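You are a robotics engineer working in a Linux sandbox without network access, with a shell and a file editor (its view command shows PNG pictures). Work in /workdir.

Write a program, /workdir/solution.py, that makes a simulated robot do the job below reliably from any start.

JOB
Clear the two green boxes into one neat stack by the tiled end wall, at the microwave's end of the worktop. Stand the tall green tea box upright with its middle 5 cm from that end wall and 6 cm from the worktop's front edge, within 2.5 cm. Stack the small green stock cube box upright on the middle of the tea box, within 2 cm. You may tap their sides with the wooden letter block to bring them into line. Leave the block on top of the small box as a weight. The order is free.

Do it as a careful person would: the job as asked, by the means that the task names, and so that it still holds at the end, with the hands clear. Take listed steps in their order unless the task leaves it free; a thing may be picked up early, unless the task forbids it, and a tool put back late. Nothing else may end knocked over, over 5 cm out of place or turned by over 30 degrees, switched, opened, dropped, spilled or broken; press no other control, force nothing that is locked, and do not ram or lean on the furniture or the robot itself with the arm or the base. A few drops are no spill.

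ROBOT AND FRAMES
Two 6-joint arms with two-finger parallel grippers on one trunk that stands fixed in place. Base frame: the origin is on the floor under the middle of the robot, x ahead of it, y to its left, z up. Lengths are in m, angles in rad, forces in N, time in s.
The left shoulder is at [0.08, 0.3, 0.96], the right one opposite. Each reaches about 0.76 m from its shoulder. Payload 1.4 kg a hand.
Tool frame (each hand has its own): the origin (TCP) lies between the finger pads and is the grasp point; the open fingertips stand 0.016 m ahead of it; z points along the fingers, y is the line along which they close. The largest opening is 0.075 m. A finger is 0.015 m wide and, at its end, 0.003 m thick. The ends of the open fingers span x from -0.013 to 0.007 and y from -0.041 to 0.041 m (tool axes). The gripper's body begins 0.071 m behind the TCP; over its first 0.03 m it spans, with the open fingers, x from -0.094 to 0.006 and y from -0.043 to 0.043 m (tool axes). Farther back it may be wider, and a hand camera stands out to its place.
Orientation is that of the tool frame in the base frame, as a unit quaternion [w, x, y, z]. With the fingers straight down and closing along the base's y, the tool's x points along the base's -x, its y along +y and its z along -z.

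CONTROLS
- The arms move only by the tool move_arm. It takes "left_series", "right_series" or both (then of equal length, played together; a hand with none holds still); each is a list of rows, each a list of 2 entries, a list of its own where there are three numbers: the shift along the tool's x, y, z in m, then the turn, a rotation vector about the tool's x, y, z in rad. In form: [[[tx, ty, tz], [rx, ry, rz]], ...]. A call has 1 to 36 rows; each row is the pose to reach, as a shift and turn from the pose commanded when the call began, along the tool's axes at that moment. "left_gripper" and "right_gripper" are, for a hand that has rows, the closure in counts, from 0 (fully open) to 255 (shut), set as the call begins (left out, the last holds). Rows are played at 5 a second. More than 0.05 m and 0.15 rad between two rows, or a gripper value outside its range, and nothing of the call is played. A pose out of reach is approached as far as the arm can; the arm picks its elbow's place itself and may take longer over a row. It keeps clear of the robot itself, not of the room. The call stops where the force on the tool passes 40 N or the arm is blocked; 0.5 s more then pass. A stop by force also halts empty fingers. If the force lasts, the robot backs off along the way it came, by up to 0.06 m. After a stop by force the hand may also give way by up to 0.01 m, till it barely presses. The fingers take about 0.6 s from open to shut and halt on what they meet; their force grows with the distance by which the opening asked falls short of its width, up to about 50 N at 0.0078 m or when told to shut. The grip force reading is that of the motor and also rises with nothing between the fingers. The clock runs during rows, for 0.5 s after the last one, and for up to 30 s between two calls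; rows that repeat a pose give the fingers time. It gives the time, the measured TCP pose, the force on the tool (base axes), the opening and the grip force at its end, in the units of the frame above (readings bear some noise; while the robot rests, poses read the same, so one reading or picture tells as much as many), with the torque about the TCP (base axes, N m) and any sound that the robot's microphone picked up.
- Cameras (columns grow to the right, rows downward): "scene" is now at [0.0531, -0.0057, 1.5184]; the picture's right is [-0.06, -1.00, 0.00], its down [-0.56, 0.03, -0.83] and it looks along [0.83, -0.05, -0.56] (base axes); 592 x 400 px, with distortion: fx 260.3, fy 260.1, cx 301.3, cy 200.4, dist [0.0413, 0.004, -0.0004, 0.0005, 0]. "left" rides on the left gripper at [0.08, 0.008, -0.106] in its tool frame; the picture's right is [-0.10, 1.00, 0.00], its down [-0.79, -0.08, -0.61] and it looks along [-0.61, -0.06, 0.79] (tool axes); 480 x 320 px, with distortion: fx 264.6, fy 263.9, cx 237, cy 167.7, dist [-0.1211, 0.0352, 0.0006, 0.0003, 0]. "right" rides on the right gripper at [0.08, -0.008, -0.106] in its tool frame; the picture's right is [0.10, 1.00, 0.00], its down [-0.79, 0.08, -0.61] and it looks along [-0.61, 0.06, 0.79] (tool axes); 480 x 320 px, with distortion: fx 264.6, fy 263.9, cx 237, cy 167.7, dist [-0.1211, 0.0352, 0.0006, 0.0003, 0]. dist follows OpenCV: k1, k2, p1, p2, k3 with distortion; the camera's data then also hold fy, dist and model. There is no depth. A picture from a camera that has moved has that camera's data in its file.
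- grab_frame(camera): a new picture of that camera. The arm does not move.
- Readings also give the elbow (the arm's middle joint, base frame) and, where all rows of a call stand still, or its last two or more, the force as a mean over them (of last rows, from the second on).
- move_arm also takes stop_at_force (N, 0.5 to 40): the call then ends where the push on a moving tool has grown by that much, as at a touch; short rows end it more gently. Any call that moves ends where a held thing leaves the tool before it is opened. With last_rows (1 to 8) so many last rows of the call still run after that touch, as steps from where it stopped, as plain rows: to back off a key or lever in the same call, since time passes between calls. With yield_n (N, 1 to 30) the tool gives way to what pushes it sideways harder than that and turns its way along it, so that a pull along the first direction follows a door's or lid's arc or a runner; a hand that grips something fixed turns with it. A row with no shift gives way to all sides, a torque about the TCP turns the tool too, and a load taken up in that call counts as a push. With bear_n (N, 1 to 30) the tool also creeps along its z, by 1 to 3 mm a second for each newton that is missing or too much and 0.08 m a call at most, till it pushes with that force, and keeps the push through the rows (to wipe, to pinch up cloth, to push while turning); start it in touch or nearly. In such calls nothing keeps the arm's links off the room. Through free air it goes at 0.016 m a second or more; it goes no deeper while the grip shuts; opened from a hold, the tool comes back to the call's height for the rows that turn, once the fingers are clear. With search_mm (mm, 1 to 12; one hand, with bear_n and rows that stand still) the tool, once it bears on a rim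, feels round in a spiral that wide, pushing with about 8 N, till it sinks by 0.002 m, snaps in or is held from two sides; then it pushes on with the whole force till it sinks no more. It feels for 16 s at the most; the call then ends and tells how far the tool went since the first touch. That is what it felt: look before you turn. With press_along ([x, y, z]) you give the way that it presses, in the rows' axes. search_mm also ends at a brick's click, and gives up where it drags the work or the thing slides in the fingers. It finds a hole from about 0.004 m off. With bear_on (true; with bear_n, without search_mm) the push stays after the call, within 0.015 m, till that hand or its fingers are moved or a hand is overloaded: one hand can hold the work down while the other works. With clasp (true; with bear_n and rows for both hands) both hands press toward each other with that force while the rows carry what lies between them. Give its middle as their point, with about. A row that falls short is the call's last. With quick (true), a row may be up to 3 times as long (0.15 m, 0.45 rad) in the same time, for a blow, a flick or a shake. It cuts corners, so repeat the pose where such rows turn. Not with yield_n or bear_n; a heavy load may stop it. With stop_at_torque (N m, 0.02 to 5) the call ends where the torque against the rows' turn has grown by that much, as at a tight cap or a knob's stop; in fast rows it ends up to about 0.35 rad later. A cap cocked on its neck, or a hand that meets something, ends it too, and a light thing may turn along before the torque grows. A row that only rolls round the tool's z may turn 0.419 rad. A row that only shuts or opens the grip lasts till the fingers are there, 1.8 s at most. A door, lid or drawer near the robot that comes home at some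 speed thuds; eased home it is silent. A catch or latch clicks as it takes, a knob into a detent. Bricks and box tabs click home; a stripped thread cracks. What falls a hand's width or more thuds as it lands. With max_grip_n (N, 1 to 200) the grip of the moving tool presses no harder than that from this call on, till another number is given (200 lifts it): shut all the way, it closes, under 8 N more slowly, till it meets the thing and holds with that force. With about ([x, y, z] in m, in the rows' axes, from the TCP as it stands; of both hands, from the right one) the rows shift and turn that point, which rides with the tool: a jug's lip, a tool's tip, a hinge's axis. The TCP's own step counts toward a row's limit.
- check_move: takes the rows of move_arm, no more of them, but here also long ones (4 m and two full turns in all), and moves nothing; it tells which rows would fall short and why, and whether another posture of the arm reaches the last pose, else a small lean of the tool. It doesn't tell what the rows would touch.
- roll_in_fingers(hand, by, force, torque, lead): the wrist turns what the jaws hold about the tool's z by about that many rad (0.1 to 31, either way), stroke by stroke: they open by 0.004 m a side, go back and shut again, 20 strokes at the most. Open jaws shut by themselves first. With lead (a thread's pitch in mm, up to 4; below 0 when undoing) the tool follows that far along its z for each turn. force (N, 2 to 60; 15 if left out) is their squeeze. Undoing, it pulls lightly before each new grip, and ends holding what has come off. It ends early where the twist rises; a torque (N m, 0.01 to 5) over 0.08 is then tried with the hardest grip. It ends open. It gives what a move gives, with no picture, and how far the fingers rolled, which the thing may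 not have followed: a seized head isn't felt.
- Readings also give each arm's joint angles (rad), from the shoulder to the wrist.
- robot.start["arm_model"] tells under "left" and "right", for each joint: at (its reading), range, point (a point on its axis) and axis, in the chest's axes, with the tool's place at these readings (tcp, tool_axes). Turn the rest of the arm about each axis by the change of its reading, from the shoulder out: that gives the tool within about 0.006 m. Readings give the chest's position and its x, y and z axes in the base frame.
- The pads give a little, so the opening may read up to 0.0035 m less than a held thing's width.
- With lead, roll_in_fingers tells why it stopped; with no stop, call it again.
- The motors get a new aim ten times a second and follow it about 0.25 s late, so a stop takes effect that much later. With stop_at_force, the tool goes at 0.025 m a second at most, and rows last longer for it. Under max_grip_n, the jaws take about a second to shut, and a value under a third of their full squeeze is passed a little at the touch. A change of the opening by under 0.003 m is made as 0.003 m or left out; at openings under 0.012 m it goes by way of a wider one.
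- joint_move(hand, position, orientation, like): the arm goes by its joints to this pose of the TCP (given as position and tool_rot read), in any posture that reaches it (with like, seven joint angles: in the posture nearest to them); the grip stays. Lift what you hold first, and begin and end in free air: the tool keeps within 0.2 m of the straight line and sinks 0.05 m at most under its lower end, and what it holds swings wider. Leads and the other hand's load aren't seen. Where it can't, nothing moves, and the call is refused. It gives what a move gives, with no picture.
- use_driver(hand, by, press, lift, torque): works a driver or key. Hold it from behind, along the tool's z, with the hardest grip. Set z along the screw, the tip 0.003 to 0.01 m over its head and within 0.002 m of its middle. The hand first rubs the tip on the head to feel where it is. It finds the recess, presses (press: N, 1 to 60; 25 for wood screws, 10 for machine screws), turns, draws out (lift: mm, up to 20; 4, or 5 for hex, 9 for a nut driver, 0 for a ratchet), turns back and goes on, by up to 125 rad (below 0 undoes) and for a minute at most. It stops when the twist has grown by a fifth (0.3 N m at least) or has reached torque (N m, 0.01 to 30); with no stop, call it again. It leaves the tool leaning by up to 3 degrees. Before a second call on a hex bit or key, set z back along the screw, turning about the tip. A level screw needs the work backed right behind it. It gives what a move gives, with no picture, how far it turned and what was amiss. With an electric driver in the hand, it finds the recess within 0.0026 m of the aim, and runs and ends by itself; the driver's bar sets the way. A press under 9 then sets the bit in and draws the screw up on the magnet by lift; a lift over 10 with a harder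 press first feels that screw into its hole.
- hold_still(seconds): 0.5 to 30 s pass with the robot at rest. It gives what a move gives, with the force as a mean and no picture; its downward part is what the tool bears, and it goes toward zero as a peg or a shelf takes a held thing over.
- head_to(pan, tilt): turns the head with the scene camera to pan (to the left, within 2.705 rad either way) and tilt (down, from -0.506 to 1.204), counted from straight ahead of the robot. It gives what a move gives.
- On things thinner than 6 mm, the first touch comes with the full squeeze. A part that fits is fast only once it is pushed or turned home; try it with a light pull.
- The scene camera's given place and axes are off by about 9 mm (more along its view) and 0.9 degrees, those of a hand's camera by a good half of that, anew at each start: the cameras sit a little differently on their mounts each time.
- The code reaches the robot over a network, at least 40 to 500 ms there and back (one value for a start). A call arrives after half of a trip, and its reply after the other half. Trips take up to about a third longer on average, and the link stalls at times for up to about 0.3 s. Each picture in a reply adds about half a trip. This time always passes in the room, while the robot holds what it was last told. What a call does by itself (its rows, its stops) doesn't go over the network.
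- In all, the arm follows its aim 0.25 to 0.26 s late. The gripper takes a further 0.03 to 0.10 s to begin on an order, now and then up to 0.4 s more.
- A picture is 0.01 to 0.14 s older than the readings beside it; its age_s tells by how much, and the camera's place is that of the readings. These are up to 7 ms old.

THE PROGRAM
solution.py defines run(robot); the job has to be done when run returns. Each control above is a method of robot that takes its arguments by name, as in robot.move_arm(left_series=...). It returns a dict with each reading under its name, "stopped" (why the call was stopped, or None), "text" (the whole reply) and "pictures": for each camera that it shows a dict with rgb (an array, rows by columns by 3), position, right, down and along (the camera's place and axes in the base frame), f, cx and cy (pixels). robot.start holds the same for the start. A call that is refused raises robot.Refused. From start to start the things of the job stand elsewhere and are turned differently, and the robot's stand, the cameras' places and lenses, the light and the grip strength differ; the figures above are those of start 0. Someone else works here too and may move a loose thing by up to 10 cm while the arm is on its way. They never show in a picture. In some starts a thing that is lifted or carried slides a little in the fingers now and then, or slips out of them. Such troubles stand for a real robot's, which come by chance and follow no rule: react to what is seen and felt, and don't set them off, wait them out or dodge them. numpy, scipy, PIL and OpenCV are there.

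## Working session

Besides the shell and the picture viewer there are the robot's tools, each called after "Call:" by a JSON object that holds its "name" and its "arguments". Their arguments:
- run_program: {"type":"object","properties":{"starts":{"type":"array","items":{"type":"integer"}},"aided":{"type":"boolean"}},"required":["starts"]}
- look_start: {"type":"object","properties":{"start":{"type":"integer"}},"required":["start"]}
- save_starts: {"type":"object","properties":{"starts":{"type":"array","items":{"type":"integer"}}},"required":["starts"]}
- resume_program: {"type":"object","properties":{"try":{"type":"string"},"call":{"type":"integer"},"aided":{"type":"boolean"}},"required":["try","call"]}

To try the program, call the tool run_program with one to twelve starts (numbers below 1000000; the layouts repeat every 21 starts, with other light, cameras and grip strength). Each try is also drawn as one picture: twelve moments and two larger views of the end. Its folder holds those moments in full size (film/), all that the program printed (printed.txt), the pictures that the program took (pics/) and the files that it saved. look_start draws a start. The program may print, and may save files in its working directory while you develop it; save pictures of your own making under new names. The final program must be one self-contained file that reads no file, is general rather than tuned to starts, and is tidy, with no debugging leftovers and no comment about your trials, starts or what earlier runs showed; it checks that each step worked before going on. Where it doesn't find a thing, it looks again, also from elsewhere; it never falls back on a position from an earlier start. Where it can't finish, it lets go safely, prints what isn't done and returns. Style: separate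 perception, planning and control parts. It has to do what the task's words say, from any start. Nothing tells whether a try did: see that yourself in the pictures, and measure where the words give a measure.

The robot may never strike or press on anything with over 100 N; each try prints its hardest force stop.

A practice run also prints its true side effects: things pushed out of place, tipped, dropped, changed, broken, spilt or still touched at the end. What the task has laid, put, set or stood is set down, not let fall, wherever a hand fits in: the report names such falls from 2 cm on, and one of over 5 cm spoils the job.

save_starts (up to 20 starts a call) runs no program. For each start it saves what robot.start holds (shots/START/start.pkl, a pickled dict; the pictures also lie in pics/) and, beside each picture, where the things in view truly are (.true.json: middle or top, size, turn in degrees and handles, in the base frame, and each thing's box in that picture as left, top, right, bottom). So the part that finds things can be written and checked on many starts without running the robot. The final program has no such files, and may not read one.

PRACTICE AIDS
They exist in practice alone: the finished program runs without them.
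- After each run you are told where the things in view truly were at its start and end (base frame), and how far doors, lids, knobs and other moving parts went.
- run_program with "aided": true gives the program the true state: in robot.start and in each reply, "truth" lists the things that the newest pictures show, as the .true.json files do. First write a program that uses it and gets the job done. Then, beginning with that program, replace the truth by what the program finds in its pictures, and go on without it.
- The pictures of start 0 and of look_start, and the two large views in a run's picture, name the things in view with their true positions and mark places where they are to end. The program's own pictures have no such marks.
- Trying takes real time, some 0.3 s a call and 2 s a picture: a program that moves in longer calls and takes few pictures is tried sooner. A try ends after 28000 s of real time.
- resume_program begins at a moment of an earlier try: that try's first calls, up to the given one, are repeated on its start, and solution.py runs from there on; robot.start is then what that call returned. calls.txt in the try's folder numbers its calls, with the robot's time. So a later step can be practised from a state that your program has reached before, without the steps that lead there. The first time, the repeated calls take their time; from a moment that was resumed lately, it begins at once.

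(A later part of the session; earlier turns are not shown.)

Call:
{"name": "run_program", "arguments": {"starts": [52,53,54,55,56,57,58,59,60,61,62,63], "aided": true}}

```text
start 52: the program ran to its end; ended at 287 s after 209 calls; force stops 0; side effects: none; picture: runs/015_start52/film.png
truly, at the start (base frame, m): box of peppermint tea middle [0.66, 0.018, 0.975], turned -10.0 degrees; worktop over the washer top [0.831, 0.154, 0.91], turned -180.0 degrees; box of stock cubes middle [0.635, -0.209, 0.94], turned -180.0 degrees; letter block a middle [0.625, -0.132, 0.93], turned 38.0 degrees; washing machine power button middle [0.478, 0.314, 0.787], slid to -0.0 (shut 0.0, open 0.003); washing machine start button middle [0.478, 0.279, 0.745], slid to -0.0 (shut 0.0, open 0.003); washing machine programme dial middle [0.471, 0.521, 0.765], turned to 0.0 degrees (shut 0.0, open 240.0); stop button middle [0.732, -0.459, 0.953], slid to -0.0 (shut 0.0, open 0.002); door middle [0.748, -0.266, 1.043], turned to 0.0 degrees (shut 0.0, open 100.0); start button middle [0.732, -0.503, 0.953], slid to -0.0 (shut 0.0, open 0.002); time dial middle [0.723, -0.481, 1.048], turned to 0.0 degrees (shut 0.0, open 330.0); back door handle middle [0.411, -0.692, 1.07], turned to -0.0 degrees (shut 0.0, open 40.0); washing machine detergent drawer middle [0.544, 0.693, 0.757], slid to 0.0 (shut 0.0, open 0.16)
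truly, at the end (base frame, m): box of peppermint tea middle [0.583, -0.483, 0.975], turned -15.0 degrees; worktop over the washer top [0.831, 0.154, 0.91], turned -180.0 degrees; box of stock cubes middle [0.579, -0.484, 1.07], turned 166.0 degrees; letter block a middle [0.577, -0.484, 1.12], turned -11.0 degrees; washing machine power button middle [0.478, 0.314, 0.787], slid to -0.0 (shut 0.0, open 0.003); washing machine start button middle [0.478, 0.279, 0.745], slid to -0.0 (shut 0.0, open 0.003); back door handle middle [0.411, -0.692, 1.07], turned to -0.0 degrees (shut 0.0, open 40.0); back door thumb-turn middle [0.45, -0.71, 0.95], turned to 90.0 degrees (shut 90.0, open 0.0); stop button middle [0.732, -0.459, 0.953], slid to -0.0 (shut 0.0, open 0.002); time dial middle [0.723, -0.481, 1.048], turned to 0.0 degrees (shut 0.0, open 330.0); door middle [0.748, -0.266, 1.043], turned to 0.0 degrees (shut 0.0, open 100.0); start button middle [0.732, -0.503, 0.953], slid to -0.0 (shut 0.0, open 0.002)
truly, parts that move: washing machine power button slides from 0 (shut) to 3 (open) mm: -0 at the start, -0 to -0 on the way, -0 at the end; washing machine start button slides from 0 (shut) to 3 (open) mm: -0 at the start, -0 to -0 on the way, -0 at the end; washing machine programme dial turns from 0 (shut) to 240 (open) degrees: 0 at the start, 0 to 0 on the way, 0 at the end; stop button slides from 0 (shut) to 2 (open) mm: -0 at the start, -0 to -0 on the way, -0 at the end; door turns from 0 (shut) to 100 (open) degrees: 0 at the start, 0 to 0 on the way, 0 at the end; start button slides from 0 (shut) to 2 (open) mm: -0 at the start, -0 to -0 on the way, -0 at the end; time dial turns from 0 (shut) to 330 (open) degrees: 0 at the start, 0 to 0 on the way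, 0 at the end; back door handle turns from 0 (shut) to 40 (open) degrees: -0 at the start, -0 to -0 on the way, -0 at the end
Done: the stack stands, with the block on top.

start 53: the program ran to its end; ended at 294 s after 223 calls; force stops 0; side effects: none; picture: runs/015_start53/film.png
truly, at the start (base frame, m): box of peppermint tea middle [0.627, 0.021, 0.975], turned 170.0 degrees; worktop over the washer top [0.831, 0.154, 0.91], turned -180.0 degrees; box of stock cubes middle [0.625, -0.346, 0.94], turned -180.0 degrees; letter block a middle [0.596, -0.184, 0.93], turned -57.0 degrees; washing machine power button middle [0.478, 0.314, 0.787], slid to -0.0 (shut 0.0, open 0.003); washing machine start button middle [0.478, 0.279, 0.745], slid to -0.0 (shut 0.0, open 0.003); washing machine programme dial middle [0.471, 0.521, 0.765], turned to 0.0 degrees (shut 0.0, open 240.0); stop button middle [0.732, -0.459, 0.953], slid to -0.0 (shut 0.0, open 0.002); door middle [0.748, -0.266, 1.043], turned to 0.0 degrees (shut 0.0, open 100.0); start button middle [0.732, -0.503, 0.953], slid to -0.0 (shut 0.0, open 0.002); time dial middle [0.723, -0.481, 1.048], turned to 0.0 degrees (shut 0.0, open 330.0); back door handle middle [0.411, -0.692, 1.07], turned to -0.0 degrees (shut 0.0, open 40.0); washing machine detergent drawer middle [0.544, 0.693, 0.757], slid to 0.0 (shut 0.0, open 0.16)
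truly, at the end (base frame, m): box of peppermint tea middle [0.584, -0.484, 0.975], turned 165.0 degrees; worktop over the washer top [0.831, 0.154, 0.91], turned -180.0 degrees; box of stock cubes middle [0.581, -0.487, 1.07], turned 165.0 degrees; letter block a middle [0.574, -0.485, 1.12], turned -102.0 degrees; washing machine power button middle [0.478, 0.314, 0.787], slid to -0.0 (shut 0.0, open 0.003); washing machine start button middle [0.478, 0.279, 0.745], slid to -0.0 (shut 0.0, open 0.003); back door handle middle [0.411, -0.692, 1.07], turned to -0.0 degrees (shut 0.0, open 40.0); back door thumb-turn middle [0.45, -0.71, 0.95], turned to 90.0 degrees (shut 90.0, open 0.0); stop button middle [0.732, -0.459, 0.953], slid to -0.0 (shut 0.0, open 0.002)
truly, parts that move: washing machine power button slides from 0 (shut) to 3 (open) mm: -0 at the start, -0 to -0 on the way, -0 at the end; washing machine start button slides from 0 (shut) to 3 (open) mm: -0 at the start, -0 to -0 on the way, -0 at the end; washing machine programme dial turns from 0 (shut) to 240 (open) degrees: 0 at the start, 0 to 0 on the way, 0 at the end; stop button slides from 0 (shut) to 2 (open) mm: -0 at the start, -0 to -0 on the way, -0 at the end; door turns from 0 (shut) to 100 (open) degrees: 0 at the start, 0 to 0 on the way, 0 at the end; start button slides from 0 (shut) to 2 (open) mm: -0 at the start, -0 to -0 on the way, -0 at the end; time dial turns from 0 (shut) to 330 (open) degrees: 0 at the start, 0 to 0 on the way, 0 at the end; back door handle turns from 0 (shut) to 40 (open) degrees: -0 at the start, -0 to -0 on the way, -0 at the end
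Setback: the stock cube box is not where it was
Setback: the tea box has slid in the fingers
Done: the stack stands, with the block on top.

start 54: the program ran to its end; ended at 296 s after 240 calls; force stops 0; side effects: none; picture: runs/015_start54/film.png
truly, at the start (base frame, m): box of peppermint tea middle [0.626, 0.007, 0.975], turned -87.0 degrees; worktop over the washer top [0.781, 0.154, 0.91], turned -180.0 degrees; box of stock cubes middle [0.59, -0.39, 0.94], turned -180.0 degrees; letter block a middle [0.562, -0.107, 0.93], turned -74.0 degrees; washing machine power button middle [0.428, 0.314, 0.787], slid to -0.0 (shut 0.0, open 0.003); washing machine start button middle [0.428, 0.279, 0.745], slid to -0.0 (shut 0.0, open 0.003); washing machine programme dial middle [0.421, 0.521, 0.765], turned to 0.0 degrees (shut 0.0, open 240.0); door middle [0.698, -0.266, 1.043], turned to 0.0 degrees (shut 0.0, open 100.0); start button middle [0.682, -0.503, 0.953], slid to -0.0 (shut 0.0, open 0.002); time dial middle [0.673, -0.481, 1.048], turned to 0.0 degrees (shut 0.0, open 330.0); back door thumb-turn middle [0.4, -0.71, 0.95], turned to 90.0 degrees (shut 90.0, open 0.0); back door handle middle [0.361, -0.692, 1.07], turned to -0.0 degrees (shut 0.0, open 40.0)
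truly, at the end (base frame, m): box of peppermint tea middle [0.535, -0.485, 0.975], turned -16.0 degrees; worktop over the washer top [0.781, 0.154, 0.91], turned -180.0 degrees; box of stock cubes middle [0.533, -0.486, 1.07], turned 166.0 degrees; letter block a middle [0.532, -0.485, 1.12], turned -102.0 degrees; washing machine power button middle [0.428, 0.314, 0.787], slid to -0.0 (shut 0.0, open 0.003); washing machine start button middle [0.428, 0.279, 0.745], slid to -0.0 (shut 0.0, open 0.003); back door handle middle [0.361, -0.692, 1.07], turned to -0.0 degrees (shut 0.0, open 40.0); back door thumb-turn middle [0.4, -0.71, 0.95], turned to 90.0 degrees (shut 90.0, open 0.0); stop button middle [0.682, -0.459, 0.953], slid to -0.0 (shut 0.0, open 0.002); time dial middle [0.673, -0.481, 1.048], turned to 0.0 degrees (shut 0.0, open 330.0); door middle [0.698, -0.266, 1.043], turned to 0.0 degrees (shut 0.0, open 100.0); start button middle [0.682, -0.503, 0.953], slid to -0.0 (shut 0.0, open 0.002)
truly, parts that move: washing machine power button slides from 0 (shut) to 3 (open) mm: -0 at the start, -0 to -0 on the way, -0 at the end; washing machine start button slides from 0 (shut) to 3 (open) mm: -0 at the start, -0 to -0 on the way, -0 at the end; washing machine programme dial turns from 0 (shut) to 240 (open) degrees: 0 at the start, 0 to 0 on the way, 0 at the end; door turns from 0 (shut) to 100 (open) degrees: 0 at the start, 0 to 0 on the way, 0 at the end; start button slides from 0 (shut) to 2 (open) mm: -0 at the start, -0 to -0 on the way, -0 at the end; time dial turns from 0 (shut) to 330 (open) degrees: 0 at the start, 0 to 0 on the way, 0 at the end; back door thumb-turn turns from 90 (shut) to 0 (open) degrees: 90 at the start, 90 to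 90 on the way, 90 at the end; back door handle turns from 0 (shut) to 40 (open) degrees: -0 at the start, -0 to -0 on the way, -0 at the end
Setback: the stock cube box is not where it was
Done: the stack stands, with the block on top.

start 55: the program ran to its end; ended at 331 s after 232 calls; force stops 0; side effects: none; picture: runs/015_start55/film.png
truly, at the start (base frame, m): box of peppermint tea middle [0.62, 0.052, 0.975], turned -83.0 degrees; worktop over the washer top [0.781, 0.154, 0.91], turned -180.0 degrees; box of stock cubes middle [0.55, -0.255, 0.94], turned -180.0 degrees; letter block a middle [0.561, -0.128, 0.93], turned 115.0 degrees; washing machine power button middle [0.428, 0.314, 0.787], slid to -0.0 (shut 0.0, open 0.003); washing machine start button middle [0.428, 0.279, 0.745], slid to -0.0 (shut 0.0, open 0.003); washing machine programme dial middle [0.421, 0.521, 0.765], turned to 0.0 degrees (shut 0.0, open 240.0); door middle [0.698, -0.266, 1.043], turned to 0.0 degrees (shut 0.0, open 100.0); start button middle [0.682, -0.503, 0.953], slid to -0.0 (shut 0.0, open 0.002); time dial middle [0.673, -0.481, 1.048], turned to 0.0 degrees (shut 0.0, open 330.0); back door thumb-turn middle [0.4, -0.71, 0.95], turned to 90.0 degrees (shut 90.0, open 0.0); washing machine detergent drawer middle [0.494, 0.693, 0.757], slid to 0.0 (shut 0.0, open 0.16); back door handle middle [0.361, -0.692, 1.07], turned to -0.0 degrees (shut 0.0, open 40.0)
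truly, at the end (base frame, m): box of peppermint tea middle [0.537, -0.487, 0.975], turned -15.0 degrees; worktop over the washer top [0.781, 0.154, 0.91], turned -180.0 degrees; box of stock cubes middle [0.535, -0.487, 1.07], turned 166.0 degrees; letter block a middle [0.532, -0.488, 1.12], turned 77.0 degrees; washing machine power button middle [0.428, 0.314, 0.787], slid to -0.0 (shut 0.0, open 0.003); washing machine start button middle [0.428, 0.279, 0.745], slid to -0.0 (shut 0.0, open 0.003); washing machine programme dial middle [0.421, 0.521, 0.765], turned to 0.0 degrees (shut 0.0, open 240.0); back door handle middle [0.361, -0.692, 1.07], turned to -0.0 degrees (shut 0.0, open 40.0); back door thumb-turn middle [0.4, -0.71, 0.95], turned to 90.0 degrees (shut 90.0, open 0.0); stop button middle [0.682, -0.459, 0.953], slid to -0.0 (shut 0.0, open 0.002); door middle [0.698, -0.266, 1.043], turned to 0.0 degrees (shut 0.0, open 100.0); time dial middle [0.673, -0.481, 1.048], turned to 0.0 degrees (shut 0.0, open 330.0); start button middle [0.682, -0.503, 0.953], slid to -0.0 (shut 0.0, open 0.002)
truly, parts that move: washing machine power button slides from 0 (shut) to 3 (open) mm: -0 at the start, -0 to -0 on the way, -0 at the end; washing machine start button slides from 0 (shut) to 3 (open) mm: -0 at the start, -0 to -0 on the way, -0 at the end; washing machine programme dial turns from 0 (shut) to 240 (open) degrees: 0 at the start, 0 to 0 on the way, 0 at the end; door turns from 0 (shut) to 100 (open) degrees: 0 at the start, 0 to 0 on the way, 0 at the end; start button slides from 0 (shut) to 2 (open) mm: -0 at the start, -0 to -0 on the way, -0 at the end; time dial turns from 0 (shut) to 330 (open) degrees: 0 at the start, 0 to 0 on the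 way, 0 at the end; back door thumb-turn turns from 90 (shut) to 0 (open) degrees: 90 at the start, 90 to 90 on the way, 90 at the end; washing machine detergent drawer slides from 0 (shut) to 160 (open) mm: 0 at the start, 0 to 0 on the way, 0 at the end
Done: the stack stands, with the block on top.

start 56: the program ran to its end; ended at 355 s after 250 calls; force stops 0; side effects: none; picture: runs/015_start56/film.png
truly, at the start (base frame, m): box of peppermint tea middle [0.666, 0.125, 0.975], turned -90.0 degrees; box of stock cubes middle [0.628, -0.366, 0.94], turned -180.0 degrees; letter block a middle [0.636, -0.105, 0.93], turned -75.0 degrees; washing machine power button middle [0.478, 0.314, 0.787], slid to -0.0 (shut 0.0, open 0.003); washing machine start button middle [0.478, 0.279, 0.745], slid to -0.0 (shut 0.0, open 0.003); washing machine programme dial middle [0.471, 0.521, 0.765], turned to 0.0 degrees (shut 0.0, open 240.0); stop button middle [0.732, -0.459, 0.953], slid to -0.0 (shut 0.0, open 0.002); door middle [0.748, -0.266, 1.043], turned to 0.0 degrees (shut 0.0, open 100.0); start button middle [0.732, -0.503, 0.953], slid to -0.0 (shut 0.0, open 0.002); time dial middle [0.723, -0.481, 1.048], turned to 0.0 degrees (shut 0.0, open 330.0); back door handle middle [0.411, -0.692, 1.07], turned to -0.0 degrees (shut 0.0, open 40.0); washing machine detergent drawer middle [0.544, 0.693, 0.757], slid to 0.0 (shut 0.0, open 0.16)
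truly, at the end (base frame, m): box of peppermint tea middle [0.583, -0.482, 0.975], turned -15.0 degrees; worktop over the washer top [0.831, 0.154, 0.91], turned -180.0 degrees; box of stock cubes middle [0.582, -0.483, 1.07], turned 165.0 degrees; letter block a middle [0.578, -0.482, 1.12], turned -103.0 degrees; washing machine power button middle [0.478, 0.314, 0.787], slid to -0.0 (shut 0.0, open 0.003); washing machine start button middle [0.478, 0.279, 0.745], slid to -0.0 (shut 0.0, open 0.003); back door handle middle [0.411, -0.692, 1.07], turned to -0.0 degrees (shut 0.0, open 40.0); back door thumb-turn middle [0.45, -0.71, 0.95], turned to 90.0 degrees (shut 90.0, open 0.0)
truly, parts that move: washing machine power button slides from 0 (shut) to 3 (open) mm: -0 at the start, -0 to -0 on the way, -0 at the end; washing machine start button slides from 0 (shut) to 3 (open) mm: -0 at the start, -0 to -0 on the way, -0 at the end; washing machine programme dial turns from 0 (shut) to 240 (open) degrees: 0 at the start, 0 to 0 on the way, 0 at the end; stop button slides from 0 (shut) to 2 (open) mm: -0 at the start, -0 to -0 on the way, -0 at the end; door turns from 0 (shut) to 100 (open) degrees: 0 at the start, 0 to 0 on the way, 0 at the end; start button slides from 0 (shut) to 2 (open) mm: -0 at the start, -0 to -0 on the way, -0 at the end; time dial turns from 0 (shut) to 330 (open) degrees: 0 at the start, 0 to 0 on the way, 0 at the end; back door handle turns from 0 (shut) to 40 (open) degrees: -0 at the start, -0 to -0 on the way, -0 at the end
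Done: the stack stands, with the block on top.

start 57: the program ran to its end; ended at 391 s after 308 calls; force stops 0; side effects: none; picture: runs/015_start57/film.png
truly, at the start (base frame, m): box of peppermint tea middle [0.636, 0.004, 0.975], turned 87.0 degrees; worktop over the washer top [0.831, 0.154, 0.91], turned -180.0 degrees; box of stock cubes middle [0.639, -0.313, 0.94], turned -180.0 degrees; letter block a middle [0.588, -0.113, 0.93], turned -40.0 degrees; washing machine power button middle [0.478, 0.314, 0.787], slid to -0.0 (shut 0.0, open 0.003); washing machine start button middle [0.478, 0.279, 0.745], slid to -0.0 (shut 0.0, open 0.003); washing machine programme dial middle [0.471, 0.521, 0.765], turned to 0.0 degrees (shut 0.0, open 240.0); stop button middle [0.732, -0.459, 0.953], slid to -0.0 (shut 0.0, open 0.002); door middle [0.748, -0.266, 1.043], turned to 0.0 degrees (shut 0.0, open 100.0); start button middle [0.732, -0.503, 0.953], slid to -0.0 (shut 0.0, open 0.002); time dial middle [0.723, -0.481, 1.048], turned to 0.0 degrees (shut 0.0, open 330.0); back door handle middle [0.411, -0.692, 1.07], turned to -0.0 degrees (shut 0.0, open 40.0); washing machine detergent drawer middle [0.544, 0.693, 0.757], slid to 0.0 (shut 0.0, open 0.16)
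truly, at the end (base frame, m): box of peppermint tea middle [0.584, -0.481, 0.975], turned 164.0 degrees; worktop over the washer top [0.831, 0.154, 0.91], turned -180.0 degrees; box of stock cubes middle [0.581, -0.479, 1.07], turned 166.0 degrees; letter block a middle [0.58, -0.478, 1.12], turned -102.0 degrees; washing machine power button middle [0.478, 0.314, 0.787], slid to -0.0 (shut 0.0, open 0.003); washing machine start button middle [0.478, 0.279, 0.745], slid to -0.0 (shut 0.0, open 0.003); back door handle middle [0.411, -0.692, 1.07], turned to -0.0 degrees (shut 0.0, open 40.0); back door thumb-turn middle [0.45, -0.71, 0.95], turned to 90.0 degrees (shut 90.0, open 0.0); stop button middle [0.732, -0.459, 0.953], slid to -0.0 (shut 0.0, open 0.002); time dial middle [0.723, -0.481, 1.048], turned to 0.0 degrees (shut 0.0, open 330.0); door middle [0.748, -0.266, 1.043], turned to 0.0 degrees (shut 0.0, open 100.0); start button middle [0.732, -0.503, 0.953], slid to -0.0 (shut 0.0, open 0.002)
truly, parts that move: washing machine power button slides from 0 (shut) to 3 (open) mm: -0 at the start, -0 to -0 on the way, -0 at the end; washing machine start button slides from 0 (shut) to 3 (open) mm: -0 at the start, -0 to -0 on the way, -0 at the end; washing machine programme dial turns from 0 (shut) to 240 (open) degrees: 0 at the start, 0 to 0 on the way, 0 at the end; stop button slides from 0 (shut) to 2 (open) mm: -0 at the start, -0 to -0 on the way, -0 at the end; door turns from 0 (shut) to 100 (open) degrees: 0 at the start, 0 to 0 on the way, 0 at the end; start button slides from 0 (shut) to 2 (open) mm: -0 at the start, -0 to -0 on the way, -0 at the end; time dial turns from 0 (shut) to 330 (open) degrees: 0 at the start, 0 to 0 on the way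, 0 at the end; back door handle turns from 0 (shut) to 40 (open) degrees: -0 at the start, -0 to -0 on the way, -0 at the end
Setback: the tea box is not where it was
Setback: the tea box is not where it was
Setback: the tea box is not where it was
Setback: the tea box is not where it was
Setback: the tea box is not where it was
Done: the stack stands, with the block on top.

start 58: the program ran to its end; ended at 315 s after 219 calls; force stops 0; side effects: none; picture: runs/015_start58/film.png
truly, at the start (base frame, m): box of peppermint tea middle [0.659, 0.116, 0.975], turned 100.0 degrees; box of stock cubes middle [0.684, -0.277, 0.94], turned -180.0 degrees; letter block a middle [0.596, -0.183, 0.93], turned -27.0 degrees; washing machine power button middle [0.478, 0.314, 0.787], slid to -0.0 (shut 0.0, open 0.003); washing machine start button middle [0.478, 0.279, 0.745], slid to -0.0 (shut 0.0, open 0.003); washing machine programme dial middle [0.471, 0.521, 0.765], turned to 0.0 degrees (shut 0.0, open 240.0); stop button middle [0.732, -0.459, 0.953], slid to -0.0 (shut 0.0, open 0.002); door middle [0.748, -0.266, 1.043], turned to 0.0 degrees (shut 0.0, open 100.0); start button middle [0.732, -0.503, 0.953], slid to -0.0 (shut 0.0, open 0.002); time dial middle [0.723, -0.481, 1.048], turned to 0.0 degrees (shut 0.0, open 330.0); back door thumb-turn middle [0.45, -0.71, 0.95], turned to 90.0 degrees (shut 90.0, open 0.0); back door handle middle [0.411, -0.692, 1.07], turned to -0.0 degrees (shut 0.0, open 40.0); washing machine detergent drawer middle [0.544, 0.693, 0.757], slid to 0.0 (shut 0.0, open 0.16)
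truly, at the end (base frame, m): box of peppermint tea middle [0.584, -0.481, 0.975], turned 165.0 degrees; worktop over the washer top [0.831, 0.154, 0.91], turned -180.0 degrees; box of stock cubes middle [0.581, -0.483, 1.07], turned 166.0 degrees; letter block a middle [0.577, -0.485, 1.12], turned -12.0 degrees; washing machine power button middle [0.478, 0.314, 0.787], slid to -0.0 (shut 0.0, open 0.003); washing machine start button middle [0.478, 0.279, 0.745], slid to -0.0 (shut 0.0, open 0.003); back door handle middle [0.411, -0.692, 1.07], turned to -0.0 degrees (shut 0.0, open 40.0); back door thumb-turn middle [0.45, -0.71, 0.95], turned to 90.0 degrees (shut 90.0, open 0.0); stop button middle [0.732, -0.459, 0.953], slid to -0.0 (shut 0.0, open 0.002); time dial middle [0.723, -0.481, 1.048], turned to 0.0 degrees (shut 0.0, open 330.0)
truly, parts that move: washing machine power button slides from 0 (shut) to 3 (open) mm: -0 at the start, -0 to -0 on the way, -0 at the end; washing machine start button slides from 0 (shut) to 3 (open) mm: -0 at the start, -0 to -0 on the way, -0 at the end; washing machine programme dial turns from 0 (shut) to 240 (open) degrees: 0 at the start, 0 to 0 on the way, 0 at the end; stop button slides from 0 (shut) to 2 (open) mm: -0 at the start, -0 to -0 on the way, -0 at the end; door turns from 0 (shut) to 100 (open) degrees: 0 at the start, 0 to 0 on the way, 0 at the end; start button slides from 0 (shut) to 2 (open) mm: -0 at the start, -0 to -0 on the way, -0 at the end; time dial turns from 0 (shut) to 330 (open) degrees: 0 at the start, 0 to 0 on the way, 0 at the end; back door thumb-turn turns from 90 (shut) to 0 (open) degrees: 90 at the start, 90 to 90 on the way, 90 at the end
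Done: the stack stands, with the block on top.

start 59: the program ran to its end; ended at 377 s after 298 calls; force stops 0; side effects: none; picture: runs/015_start59/film.png
truly, at the start (base frame, m): box of peppermint tea middle [0.67, 0.07, 0.975], turned -99.0 degrees; worktop over the washer top [0.831, 0.154, 0.91], turned -180.0 degrees; box of stock cubes middle [0.583, -0.31, 0.94], turned -180.0 degrees; letter block a middle [0.625, -0.214, 0.93], turned 67.0 degrees; washing machine power button middle [0.478, 0.314, 0.787], slid to -0.0 (shut 0.0, open 0.003); washing machine start button middle [0.478, 0.279, 0.745], slid to -0.0 (shut 0.0, open 0.003); washing machine programme dial middle [0.471, 0.521, 0.765], turned to 0.0 degrees (shut 0.0, open 240.0); stop button middle [0.732, -0.459, 0.953], slid to -0.0 (shut 0.0, open 0.002); door middle [0.748, -0.266, 1.043], turned to 0.0 degrees (shut 0.0, open 100.0); start button middle [0.732, -0.503, 0.953], slid to -0.0 (shut 0.0, open 0.002); time dial middle [0.723, -0.481, 1.048], turned to 0.0 degrees (shut 0.0, open 330.0); washing machine detergent drawer middle [0.544, 0.693, 0.757], slid to 0.0 (shut 0.0, open 0.16); back door handle middle [0.411, -0.692, 1.07], turned to -0.0 degrees (shut 0.0, open 40.0)
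truly, at the end (base frame, m): box of peppermint tea middle [0.585, -0.484, 0.975], turned -16.0 degrees; worktop over the washer top [0.831, 0.154, 0.91], turned -180.0 degrees; box of stock cubes middle [0.584, -0.488, 1.07], turned 164.0 degrees; letter block a middle [0.576, -0.488, 1.12], turned 76.0 degrees; washing machine power button middle [0.478, 0.314, 0.787], slid to -0.0 (shut 0.0, open 0.003); washing machine start button middle [0.478, 0.279, 0.745], slid to -0.0 (shut 0.0, open 0.003); back door handle middle [0.411, -0.692, 1.07], turned to -0.0 degrees (shut 0.0, open 40.0); back door thumb-turn middle [0.45, -0.71, 0.95], turned to 90.0 degrees (shut 90.0, open 0.0); stop button middle [0.732, -0.459, 0.953], slid to -0.0 (shut 0.0, open 0.002)
truly, parts that move: washing machine power button slides from 0 (shut) to 3 (open) mm: -0 at the start, -0 to -0 on the way, -0 at the end; washing machine start button slides from 0 (shut) to 3 (open) mm: -0 at the start, -0 to -0 on the way, -0 at the end; washing machine programme dial turns from 0 (shut) to 240 (open) degrees: 0 at the start, 0 to 0 on the way, 0 at the end; stop button slides from 0 (shut) to 2 (open) mm: -0 at the start, -0 to -0 on the way, -0 at the end; door turns from 0 (shut) to 100 (open) degrees: 0 at the start, 0 to 0 on the way, 0 at the end; start button slides from 0 (shut) to 2 (open) mm: -0 at the start, -0 to -0 on the way, -0 at the end; time dial turns from 0 (shut) to 330 (open) degrees: 0 at the start, 0 to 0 on the way, 0 at the end; washing machine detergent drawer slides from 0 (shut) to 160 (open) mm: 0 at the start, 0 to 0 on the way, 0 at the end
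Setback: the stock cube box is not where it was
Setback: the letter block has slid in the fingers
Done: the stack stands, with the block on top.

start 60: the program ran to its end; ended at 295 s after 205 calls; force stops 0; side effects: none; picture: runs/015_start60/film.png
truly, at the start (base frame, m): box of peppermint tea middle [0.597, -0.014, 0.975], turned 8.0 degrees; worktop over the washer top [0.781, 0.154, 0.91], turned -180.0 degrees; box of stock cubes middle [0.501, -0.241, 0.94], turned -180.0 degrees; letter block a middle [0.564, -0.123, 0.93], turned 2.0 degrees; washing machine power button middle [0.428, 0.314, 0.787], slid to -0.0 (shut 0.0, open 0.003); washing machine start button middle [0.428, 0.279, 0.745], slid to -0.0 (shut 0.0, open 0.003); washing machine programme dial middle [0.421, 0.521, 0.765], turned to 0.0 degrees (shut 0.0, open 240.0); stop button middle [0.682, -0.459, 0.953], slid to -0.0 (shut 0.0, open 0.002); back door thumb-turn middle [0.4, -0.71, 0.95], turned to 90.0 degrees (shut 90.0, open 0.0); door middle [0.698, -0.266, 1.043], turned to 0.0 degrees (shut 0.0, open 100.0); start button middle [0.682, -0.503, 0.953], slid to -0.0 (shut 0.0, open 0.002); back door handle middle [0.361, -0.692, 1.07], turned to -0.0 degrees (shut 0.0, open 40.0); time dial middle [0.673, -0.481, 1.048], turned to 0.0 degrees (shut 0.0, open 330.0)
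truly, at the end (base frame, m): box of peppermint tea middle [0.537, -0.486, 0.975], turned -14.0 degrees; worktop over the washer top [0.781, 0.154, 0.91], turned -180.0 degrees; box of stock cubes middle [0.535, -0.485, 1.07], turned 167.0 degrees; letter block a middle [0.534, -0.483, 1.12], turned -9.0 degrees; washing machine power button middle [0.428, 0.314, 0.787], slid to -0.0 (shut 0.0, open 0.003); washing machine start button middle [0.428, 0.279, 0.745], slid to -0.0 (shut 0.0, open 0.003); washing machine programme dial middle [0.421, 0.521, 0.765], turned to 0.0 degrees (shut 0.0, open 240.0); back door handle middle [0.361, -0.692, 1.07], turned to -0.0 degrees (shut 0.0, open 40.0); back door thumb-turn middle [0.4, -0.71, 0.95], turned to 90.0 degrees (shut 90.0, open 0.0); stop button middle [0.682, -0.459, 0.953], slid to -0.0 (shut 0.0, open 0.002); door middle [0.698, -0.266, 1.043], turned to 0.0 degrees (shut 0.0, open 100.0); time dial middle [0.673, -0.481, 1.048], turned to 0.0 degrees (shut 0.0, open 330.0); start button middle [0.682, -0.503, 0.953], slid to -0.0 (shut 0.0, open 0.002)
truly, parts that move: washing machine power button slides from 0 (shut) to 3 (open) mm: -0 at the start, -0 to -0 on the way, -0 at the end; washing machine start button slides from 0 (shut) to 3 (open) mm: -0 at the start, -0 to -0 on the way, -0 at the end; washing machine programme dial turns from 0 (shut) to 240 (open) degrees: 0 at the start, 0 to 0 on the way, 0 at the end; stop button slides from 0 (shut) to 2 (open) mm: -0 at the start, -0 to -0 on the way, -0 at the end; back door thumb-turn turns from 90 (shut) to 0 (open) degrees: 90 at the start, 90 to 90 on the way, 90 at the end; door turns from 0 (shut) to 100 (open) degrees: 0 at the start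, 0 to 0 on the way, 0 at the end; start button slides from 0 (shut) to 2 (open) mm: -0 at the start, -0 to -0 on the way, -0 at the end; back door handle turns from 0 (shut) to 40 (open) degrees: -0 at the start, -0 to -0 on the way, -0 at the end
Setback: the stock cube box has slid in the fingers
Done: the stack stands, with the block on top.

start 61: the program ran to its end; ended at 389 s after 279 calls; force stops 0; side effects: none; picture: runs/015_start61/film.png
truly, at the start (base frame, m): box of peppermint tea middle [0.632, 0.055, 0.975], turned -86.0 degrees; worktop over the washer top [0.831, 0.154, 0.91], turned -180.0 degrees; box of stock cubes middle [0.564, -0.35, 0.94], turned -180.0 degrees; letter block a middle [0.595, -0.081, 0.93], turned 51.0 degrees; washing machine power button middle [0.478, 0.314, 0.787], slid to -0.0 (shut 0.0, open 0.003); washing machine start button middle [0.478, 0.279, 0.745], slid to -0.0 (shut 0.0, open 0.003); washing machine programme dial middle [0.471, 0.521, 0.765], turned to 0.0 degrees (shut 0.0, open 240.0); stop button middle [0.732, -0.459, 0.953], slid to -0.0 (shut 0.0, open 0.002); door middle [0.748, -0.266, 1.043], turned to 0.0 degrees (shut 0.0, open 100.0); start button middle [0.732, -0.503, 0.953], slid to -0.0 (shut 0.0, open 0.002); time dial middle [0.723, -0.481, 1.048], turned to 0.0 degrees (shut 0.0, open 330.0); back door handle middle [0.411, -0.692, 1.07], turned to -0.0 degrees (shut 0.0, open 40.0); washing machine detergent drawer middle [0.544, 0.693, 0.757], slid to 0.0 (shut 0.0, open 0.16)
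truly, at the end (base frame, m): box of peppermint tea middle [0.584, -0.48, 0.975], turned -15.0 degrees; worktop over the washer top [0.831, 0.154, 0.91], turned -180.0 degrees; box of stock cubes middle [0.582, -0.481, 1.07], turned 165.0 degrees; letter block a middle [0.581, -0.481, 1.12], turned -12.0 degrees; washing machine power button middle [0.478, 0.314, 0.787], slid to -0.0 (shut 0.0, open 0.003); washing machine start button middle [0.478, 0.279, 0.745], slid to -0.0 (shut 0.0, open 0.003); back door handle middle [0.411, -0.692, 1.07], turned to -0.0 degrees (shut 0.0, open 40.0); back door thumb-turn middle [0.45, -0.71, 0.95], turned to 90.0 degrees (shut 90.0, open 0.0)
truly, parts that move: washing machine power button slides from 0 (shut) to 3 (open) mm: -0 at the start, -0 to -0 on the way, -0 at the end; washing machine start button slides from 0 (shut) to 3 (open) mm: -0 at the start, -0 to -0 on the way, -0 at the end; washing machine programme dial turns from 0 (shut) to 240 (open) degrees: 0 at the start, 0 to 0 on the way, 0 at the end; stop button slides from 0 (shut) to 2 (open) mm: -0 at the start, -0 to -0 on the way, -0 at the end; door turns from 0 (shut) to 100 (open) degrees: 0 at the start, 0 to 0 on the way, 0 at the end; start button slides from 0 (shut) to 2 (open) mm: -0 at the start, -0 to -0 on the way, -0 at the end; time dial turns from 0 (shut) to 330 (open) degrees: 0 at the start, 0 to 0 on the way, 0 at the end; back door handle turns from 0 (shut) to 40 (open) degrees: -0 at the start, -0 to -0 on the way, -0 at the end
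Setback: the stock cube box has slid in the fingers
Setback: the tea box has moved
Done: the stack stands, with the block on top.

start 62: the program ran to its end; ended at 288 s after 239 calls; force stops 0; side effects: none; picture: runs/015_start62/film.png
truly, at the start (base frame, m): box of peppermint tea middle [0.615, 0.082, 0.975], turned -2.0 degrees; worktop over the washer top [0.831, 0.154, 0.91], turned -180.0 degrees; letter block a middle [0.579, -0.142, 0.93], turned -55.0 degrees; washing machine power button middle [0.478, 0.314, 0.787], slid to -0.0 (shut 0.0, open 0.003); washing machine start button middle [0.478, 0.279, 0.745], slid to -0.0 (shut 0.0, open 0.003); washing machine programme dial middle [0.471, 0.521, 0.765], turned to 0.0 degrees (shut 0.0, open 240.0); stop button middle [0.732, -0.459, 0.953], slid to -0.0 (shut 0.0, open 0.002); door middle [0.748, -0.266, 1.043], turned to 0.0 degrees (shut 0.0, open 100.0); start button middle [0.732, -0.503, 0.953], slid to -0.0 (shut 0.0, open 0.002); time dial middle [0.723, -0.481, 1.048], turned to 0.0 degrees (shut 0.0, open 330.0); back door handle middle [0.411, -0.692, 1.07], turned to -0.0 degrees (shut 0.0, open 40.0); washing machine detergent drawer middle [0.544, 0.693, 0.757], slid to 0.0 (shut 0.0, open 0.16)
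truly, at the end (base frame, m): box of peppermint tea middle [0.588, -0.485, 0.975], turned -15.0 degrees; worktop over the washer top [0.831, 0.154, 0.91], turned -180.0 degrees; box of stock cubes middle [0.585, -0.482, 1.07], turned 165.0 degrees; letter block a middle [0.585, -0.481, 1.12], turned -103.0 degrees; washing machine power button middle [0.478, 0.314, 0.787], slid to -0.0 (shut 0.0, open 0.003); washing machine start button middle [0.478, 0.279, 0.745], slid to -0.0 (shut 0.0, open 0.003); back door handle middle [0.411, -0.692, 1.07], turned to -0.0 degrees (shut 0.0, open 40.0); back door thumb-turn middle [0.45, -0.71, 0.95], turned to 90.0 degrees (shut 90.0, open 0.0); stop button middle [0.732, -0.459, 0.953], slid to -0.0 (shut 0.0, open 0.002); time dial middle [0.723, -0.481, 1.048], turned to 0.0 degrees (shut 0.0, open 330.0); door middle [0.748, -0.266, 1.043], turned to 0.0 degrees (shut 0.0, open 100.0)
truly, parts that move: washing machine power button slides from 0 (shut) to 3 (open) mm: -0 at the start, -0 to -0 on the way, -0 at the end; washing machine start button slides from 0 (shut) to 3 (open) mm: -0 at the start, -0 to -0 on the way, -0 at the end; washing machine programme dial turns from 0 (shut) to 240 (open) degrees: 0 at the start, 0 to 0 on the way, 0 at the end; stop button slides from 0 (shut) to 2 (open) mm: -0 at the start, -0 to -0 on the way, -0 at the end; door turns from 0 (shut) to 100 (open) degrees: 0 at the start, 0 to 0 on the way, 0 at the end; start button slides from 0 (shut) to 2 (open) mm: -0 at the start, -0 to -0 on the way, -0 at the end; time dial turns from 0 (shut) to 330 (open) degrees: 0 at the start, 0 to 0 on the way, 0 at the end; back door handle turns from 0 (shut) to 40 (open) degrees: -0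 at the start, -0 to -0 on the way, -0 at the end
Setback: the letter block is not where it was
Done: the stack stands, with the block on top.

start 63: the program ran to its end; ended at 402 s after 238 calls; force stops 0; side effects: none; picture: runs/015_start63/film.png
truly, at the start (base frame, m): box of peppermint tea middle [0.638, 0.079, 0.975], turned -100.0 degrees; box of stock cubes middle [0.576, -0.312, 0.94], turned -180.0 degrees; letter block a middle [0.605, -0.135, 0.93], turned -53.0 degrees; washing machine power button middle [0.478, 0.314, 0.787], slid to -0.0 (shut 0.0, open 0.003); washing machine start button middle [0.478, 0.279, 0.745], slid to -0.0 (shut 0.0, open 0.003); washing machine programme dial middle [0.471, 0.521, 0.765], turned to 0.0 degrees (shut 0.0, open 240.0); stop button middle [0.732, -0.459, 0.953], slid to -0.0 (shut 0.0, open 0.002); door middle [0.748, -0.266, 1.043], turned to 0.0 degrees (shut 0.0, open 100.0); start button middle [0.732, -0.503, 0.953], slid to -0.0 (shut 0.0, open 0.002); time dial middle [0.723, -0.481, 1.048], turned to 0.0 degrees (shut 0.0, open 330.0); back door handle middle [0.411, -0.692, 1.07], turned to -0.0 degrees (shut 0.0, open 40.0); washing machine detergent drawer middle [0.544, 0.693, 0.757], slid to 0.0 (shut 0.0, open 0.16)
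truly, at the end (base frame, m): box of peppermint tea middle [0.584, -0.485, 0.975], turned -14.0 degrees; worktop over the washer top [0.831, 0.154, 0.91], turned -180.0 degrees; box of stock cubes middle [0.582, -0.486, 1.07], turned 166.0 degrees; letter block a middle [0.578, -0.488, 1.12], turned -101.0 degrees; washing machine power button middle [0.478, 0.314, 0.787], slid to -0.0 (shut 0.0, open 0.003); washing machine start button middle [0.478, 0.279, 0.745], slid to -0.0 (shut 0.0, open 0.003); back door handle middle [0.411, -0.692, 1.07], turned to -0.0 degrees (shut 0.0, open 40.0); back door thumb-turn middle [0.45, -0.71, 0.95], turned to 90.0 degrees (shut 90.0, open 0.0); stop button middle [0.732, -0.459, 0.953], slid to -0.0 (shut 0.0, open 0.002); time dial middle [0.723, -0.481, 1.048], turned to 0.0 degrees (shut 0.0, open 330.0)
truly, parts that move: washing machine power button slides from 0 (shut) to 3 (open) mm: -0 at the start, -0 to -0 on the way, -0 at the end; washing machine start button slides from 0 (shut) to 3 (open) mm: -0 at the start, -0 to -0 on the way, -0 at the end; washing machine programme dial turns from 0 (shut) to 240 (open) degrees: 0 at the start, 0 to 0 on the way, 0 at the end; stop button slides from 0 (shut) to 2 (open) mm: -0 at the start, -0 to -0 on the way, -0 at the end; door turns from 0 (shut) to 100 (open) degrees: 0 at the start, 0 to 0 on the way, 0 at the end; start button slides from 0 (shut) to 2 (open) mm: -0 at the start, -0 to -0 on the way, -0 at the end; time dial turns from 0 (shut) to 330 (open) degrees: 0 at the start, 0 to 0 on the way, 0 at the end; back door handle turns from 0 (shut) to 40 (open) degrees: -0 at the start, -0 to -0 on the way, -0 at the end
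Done: the stack stands, with the block on top.
```

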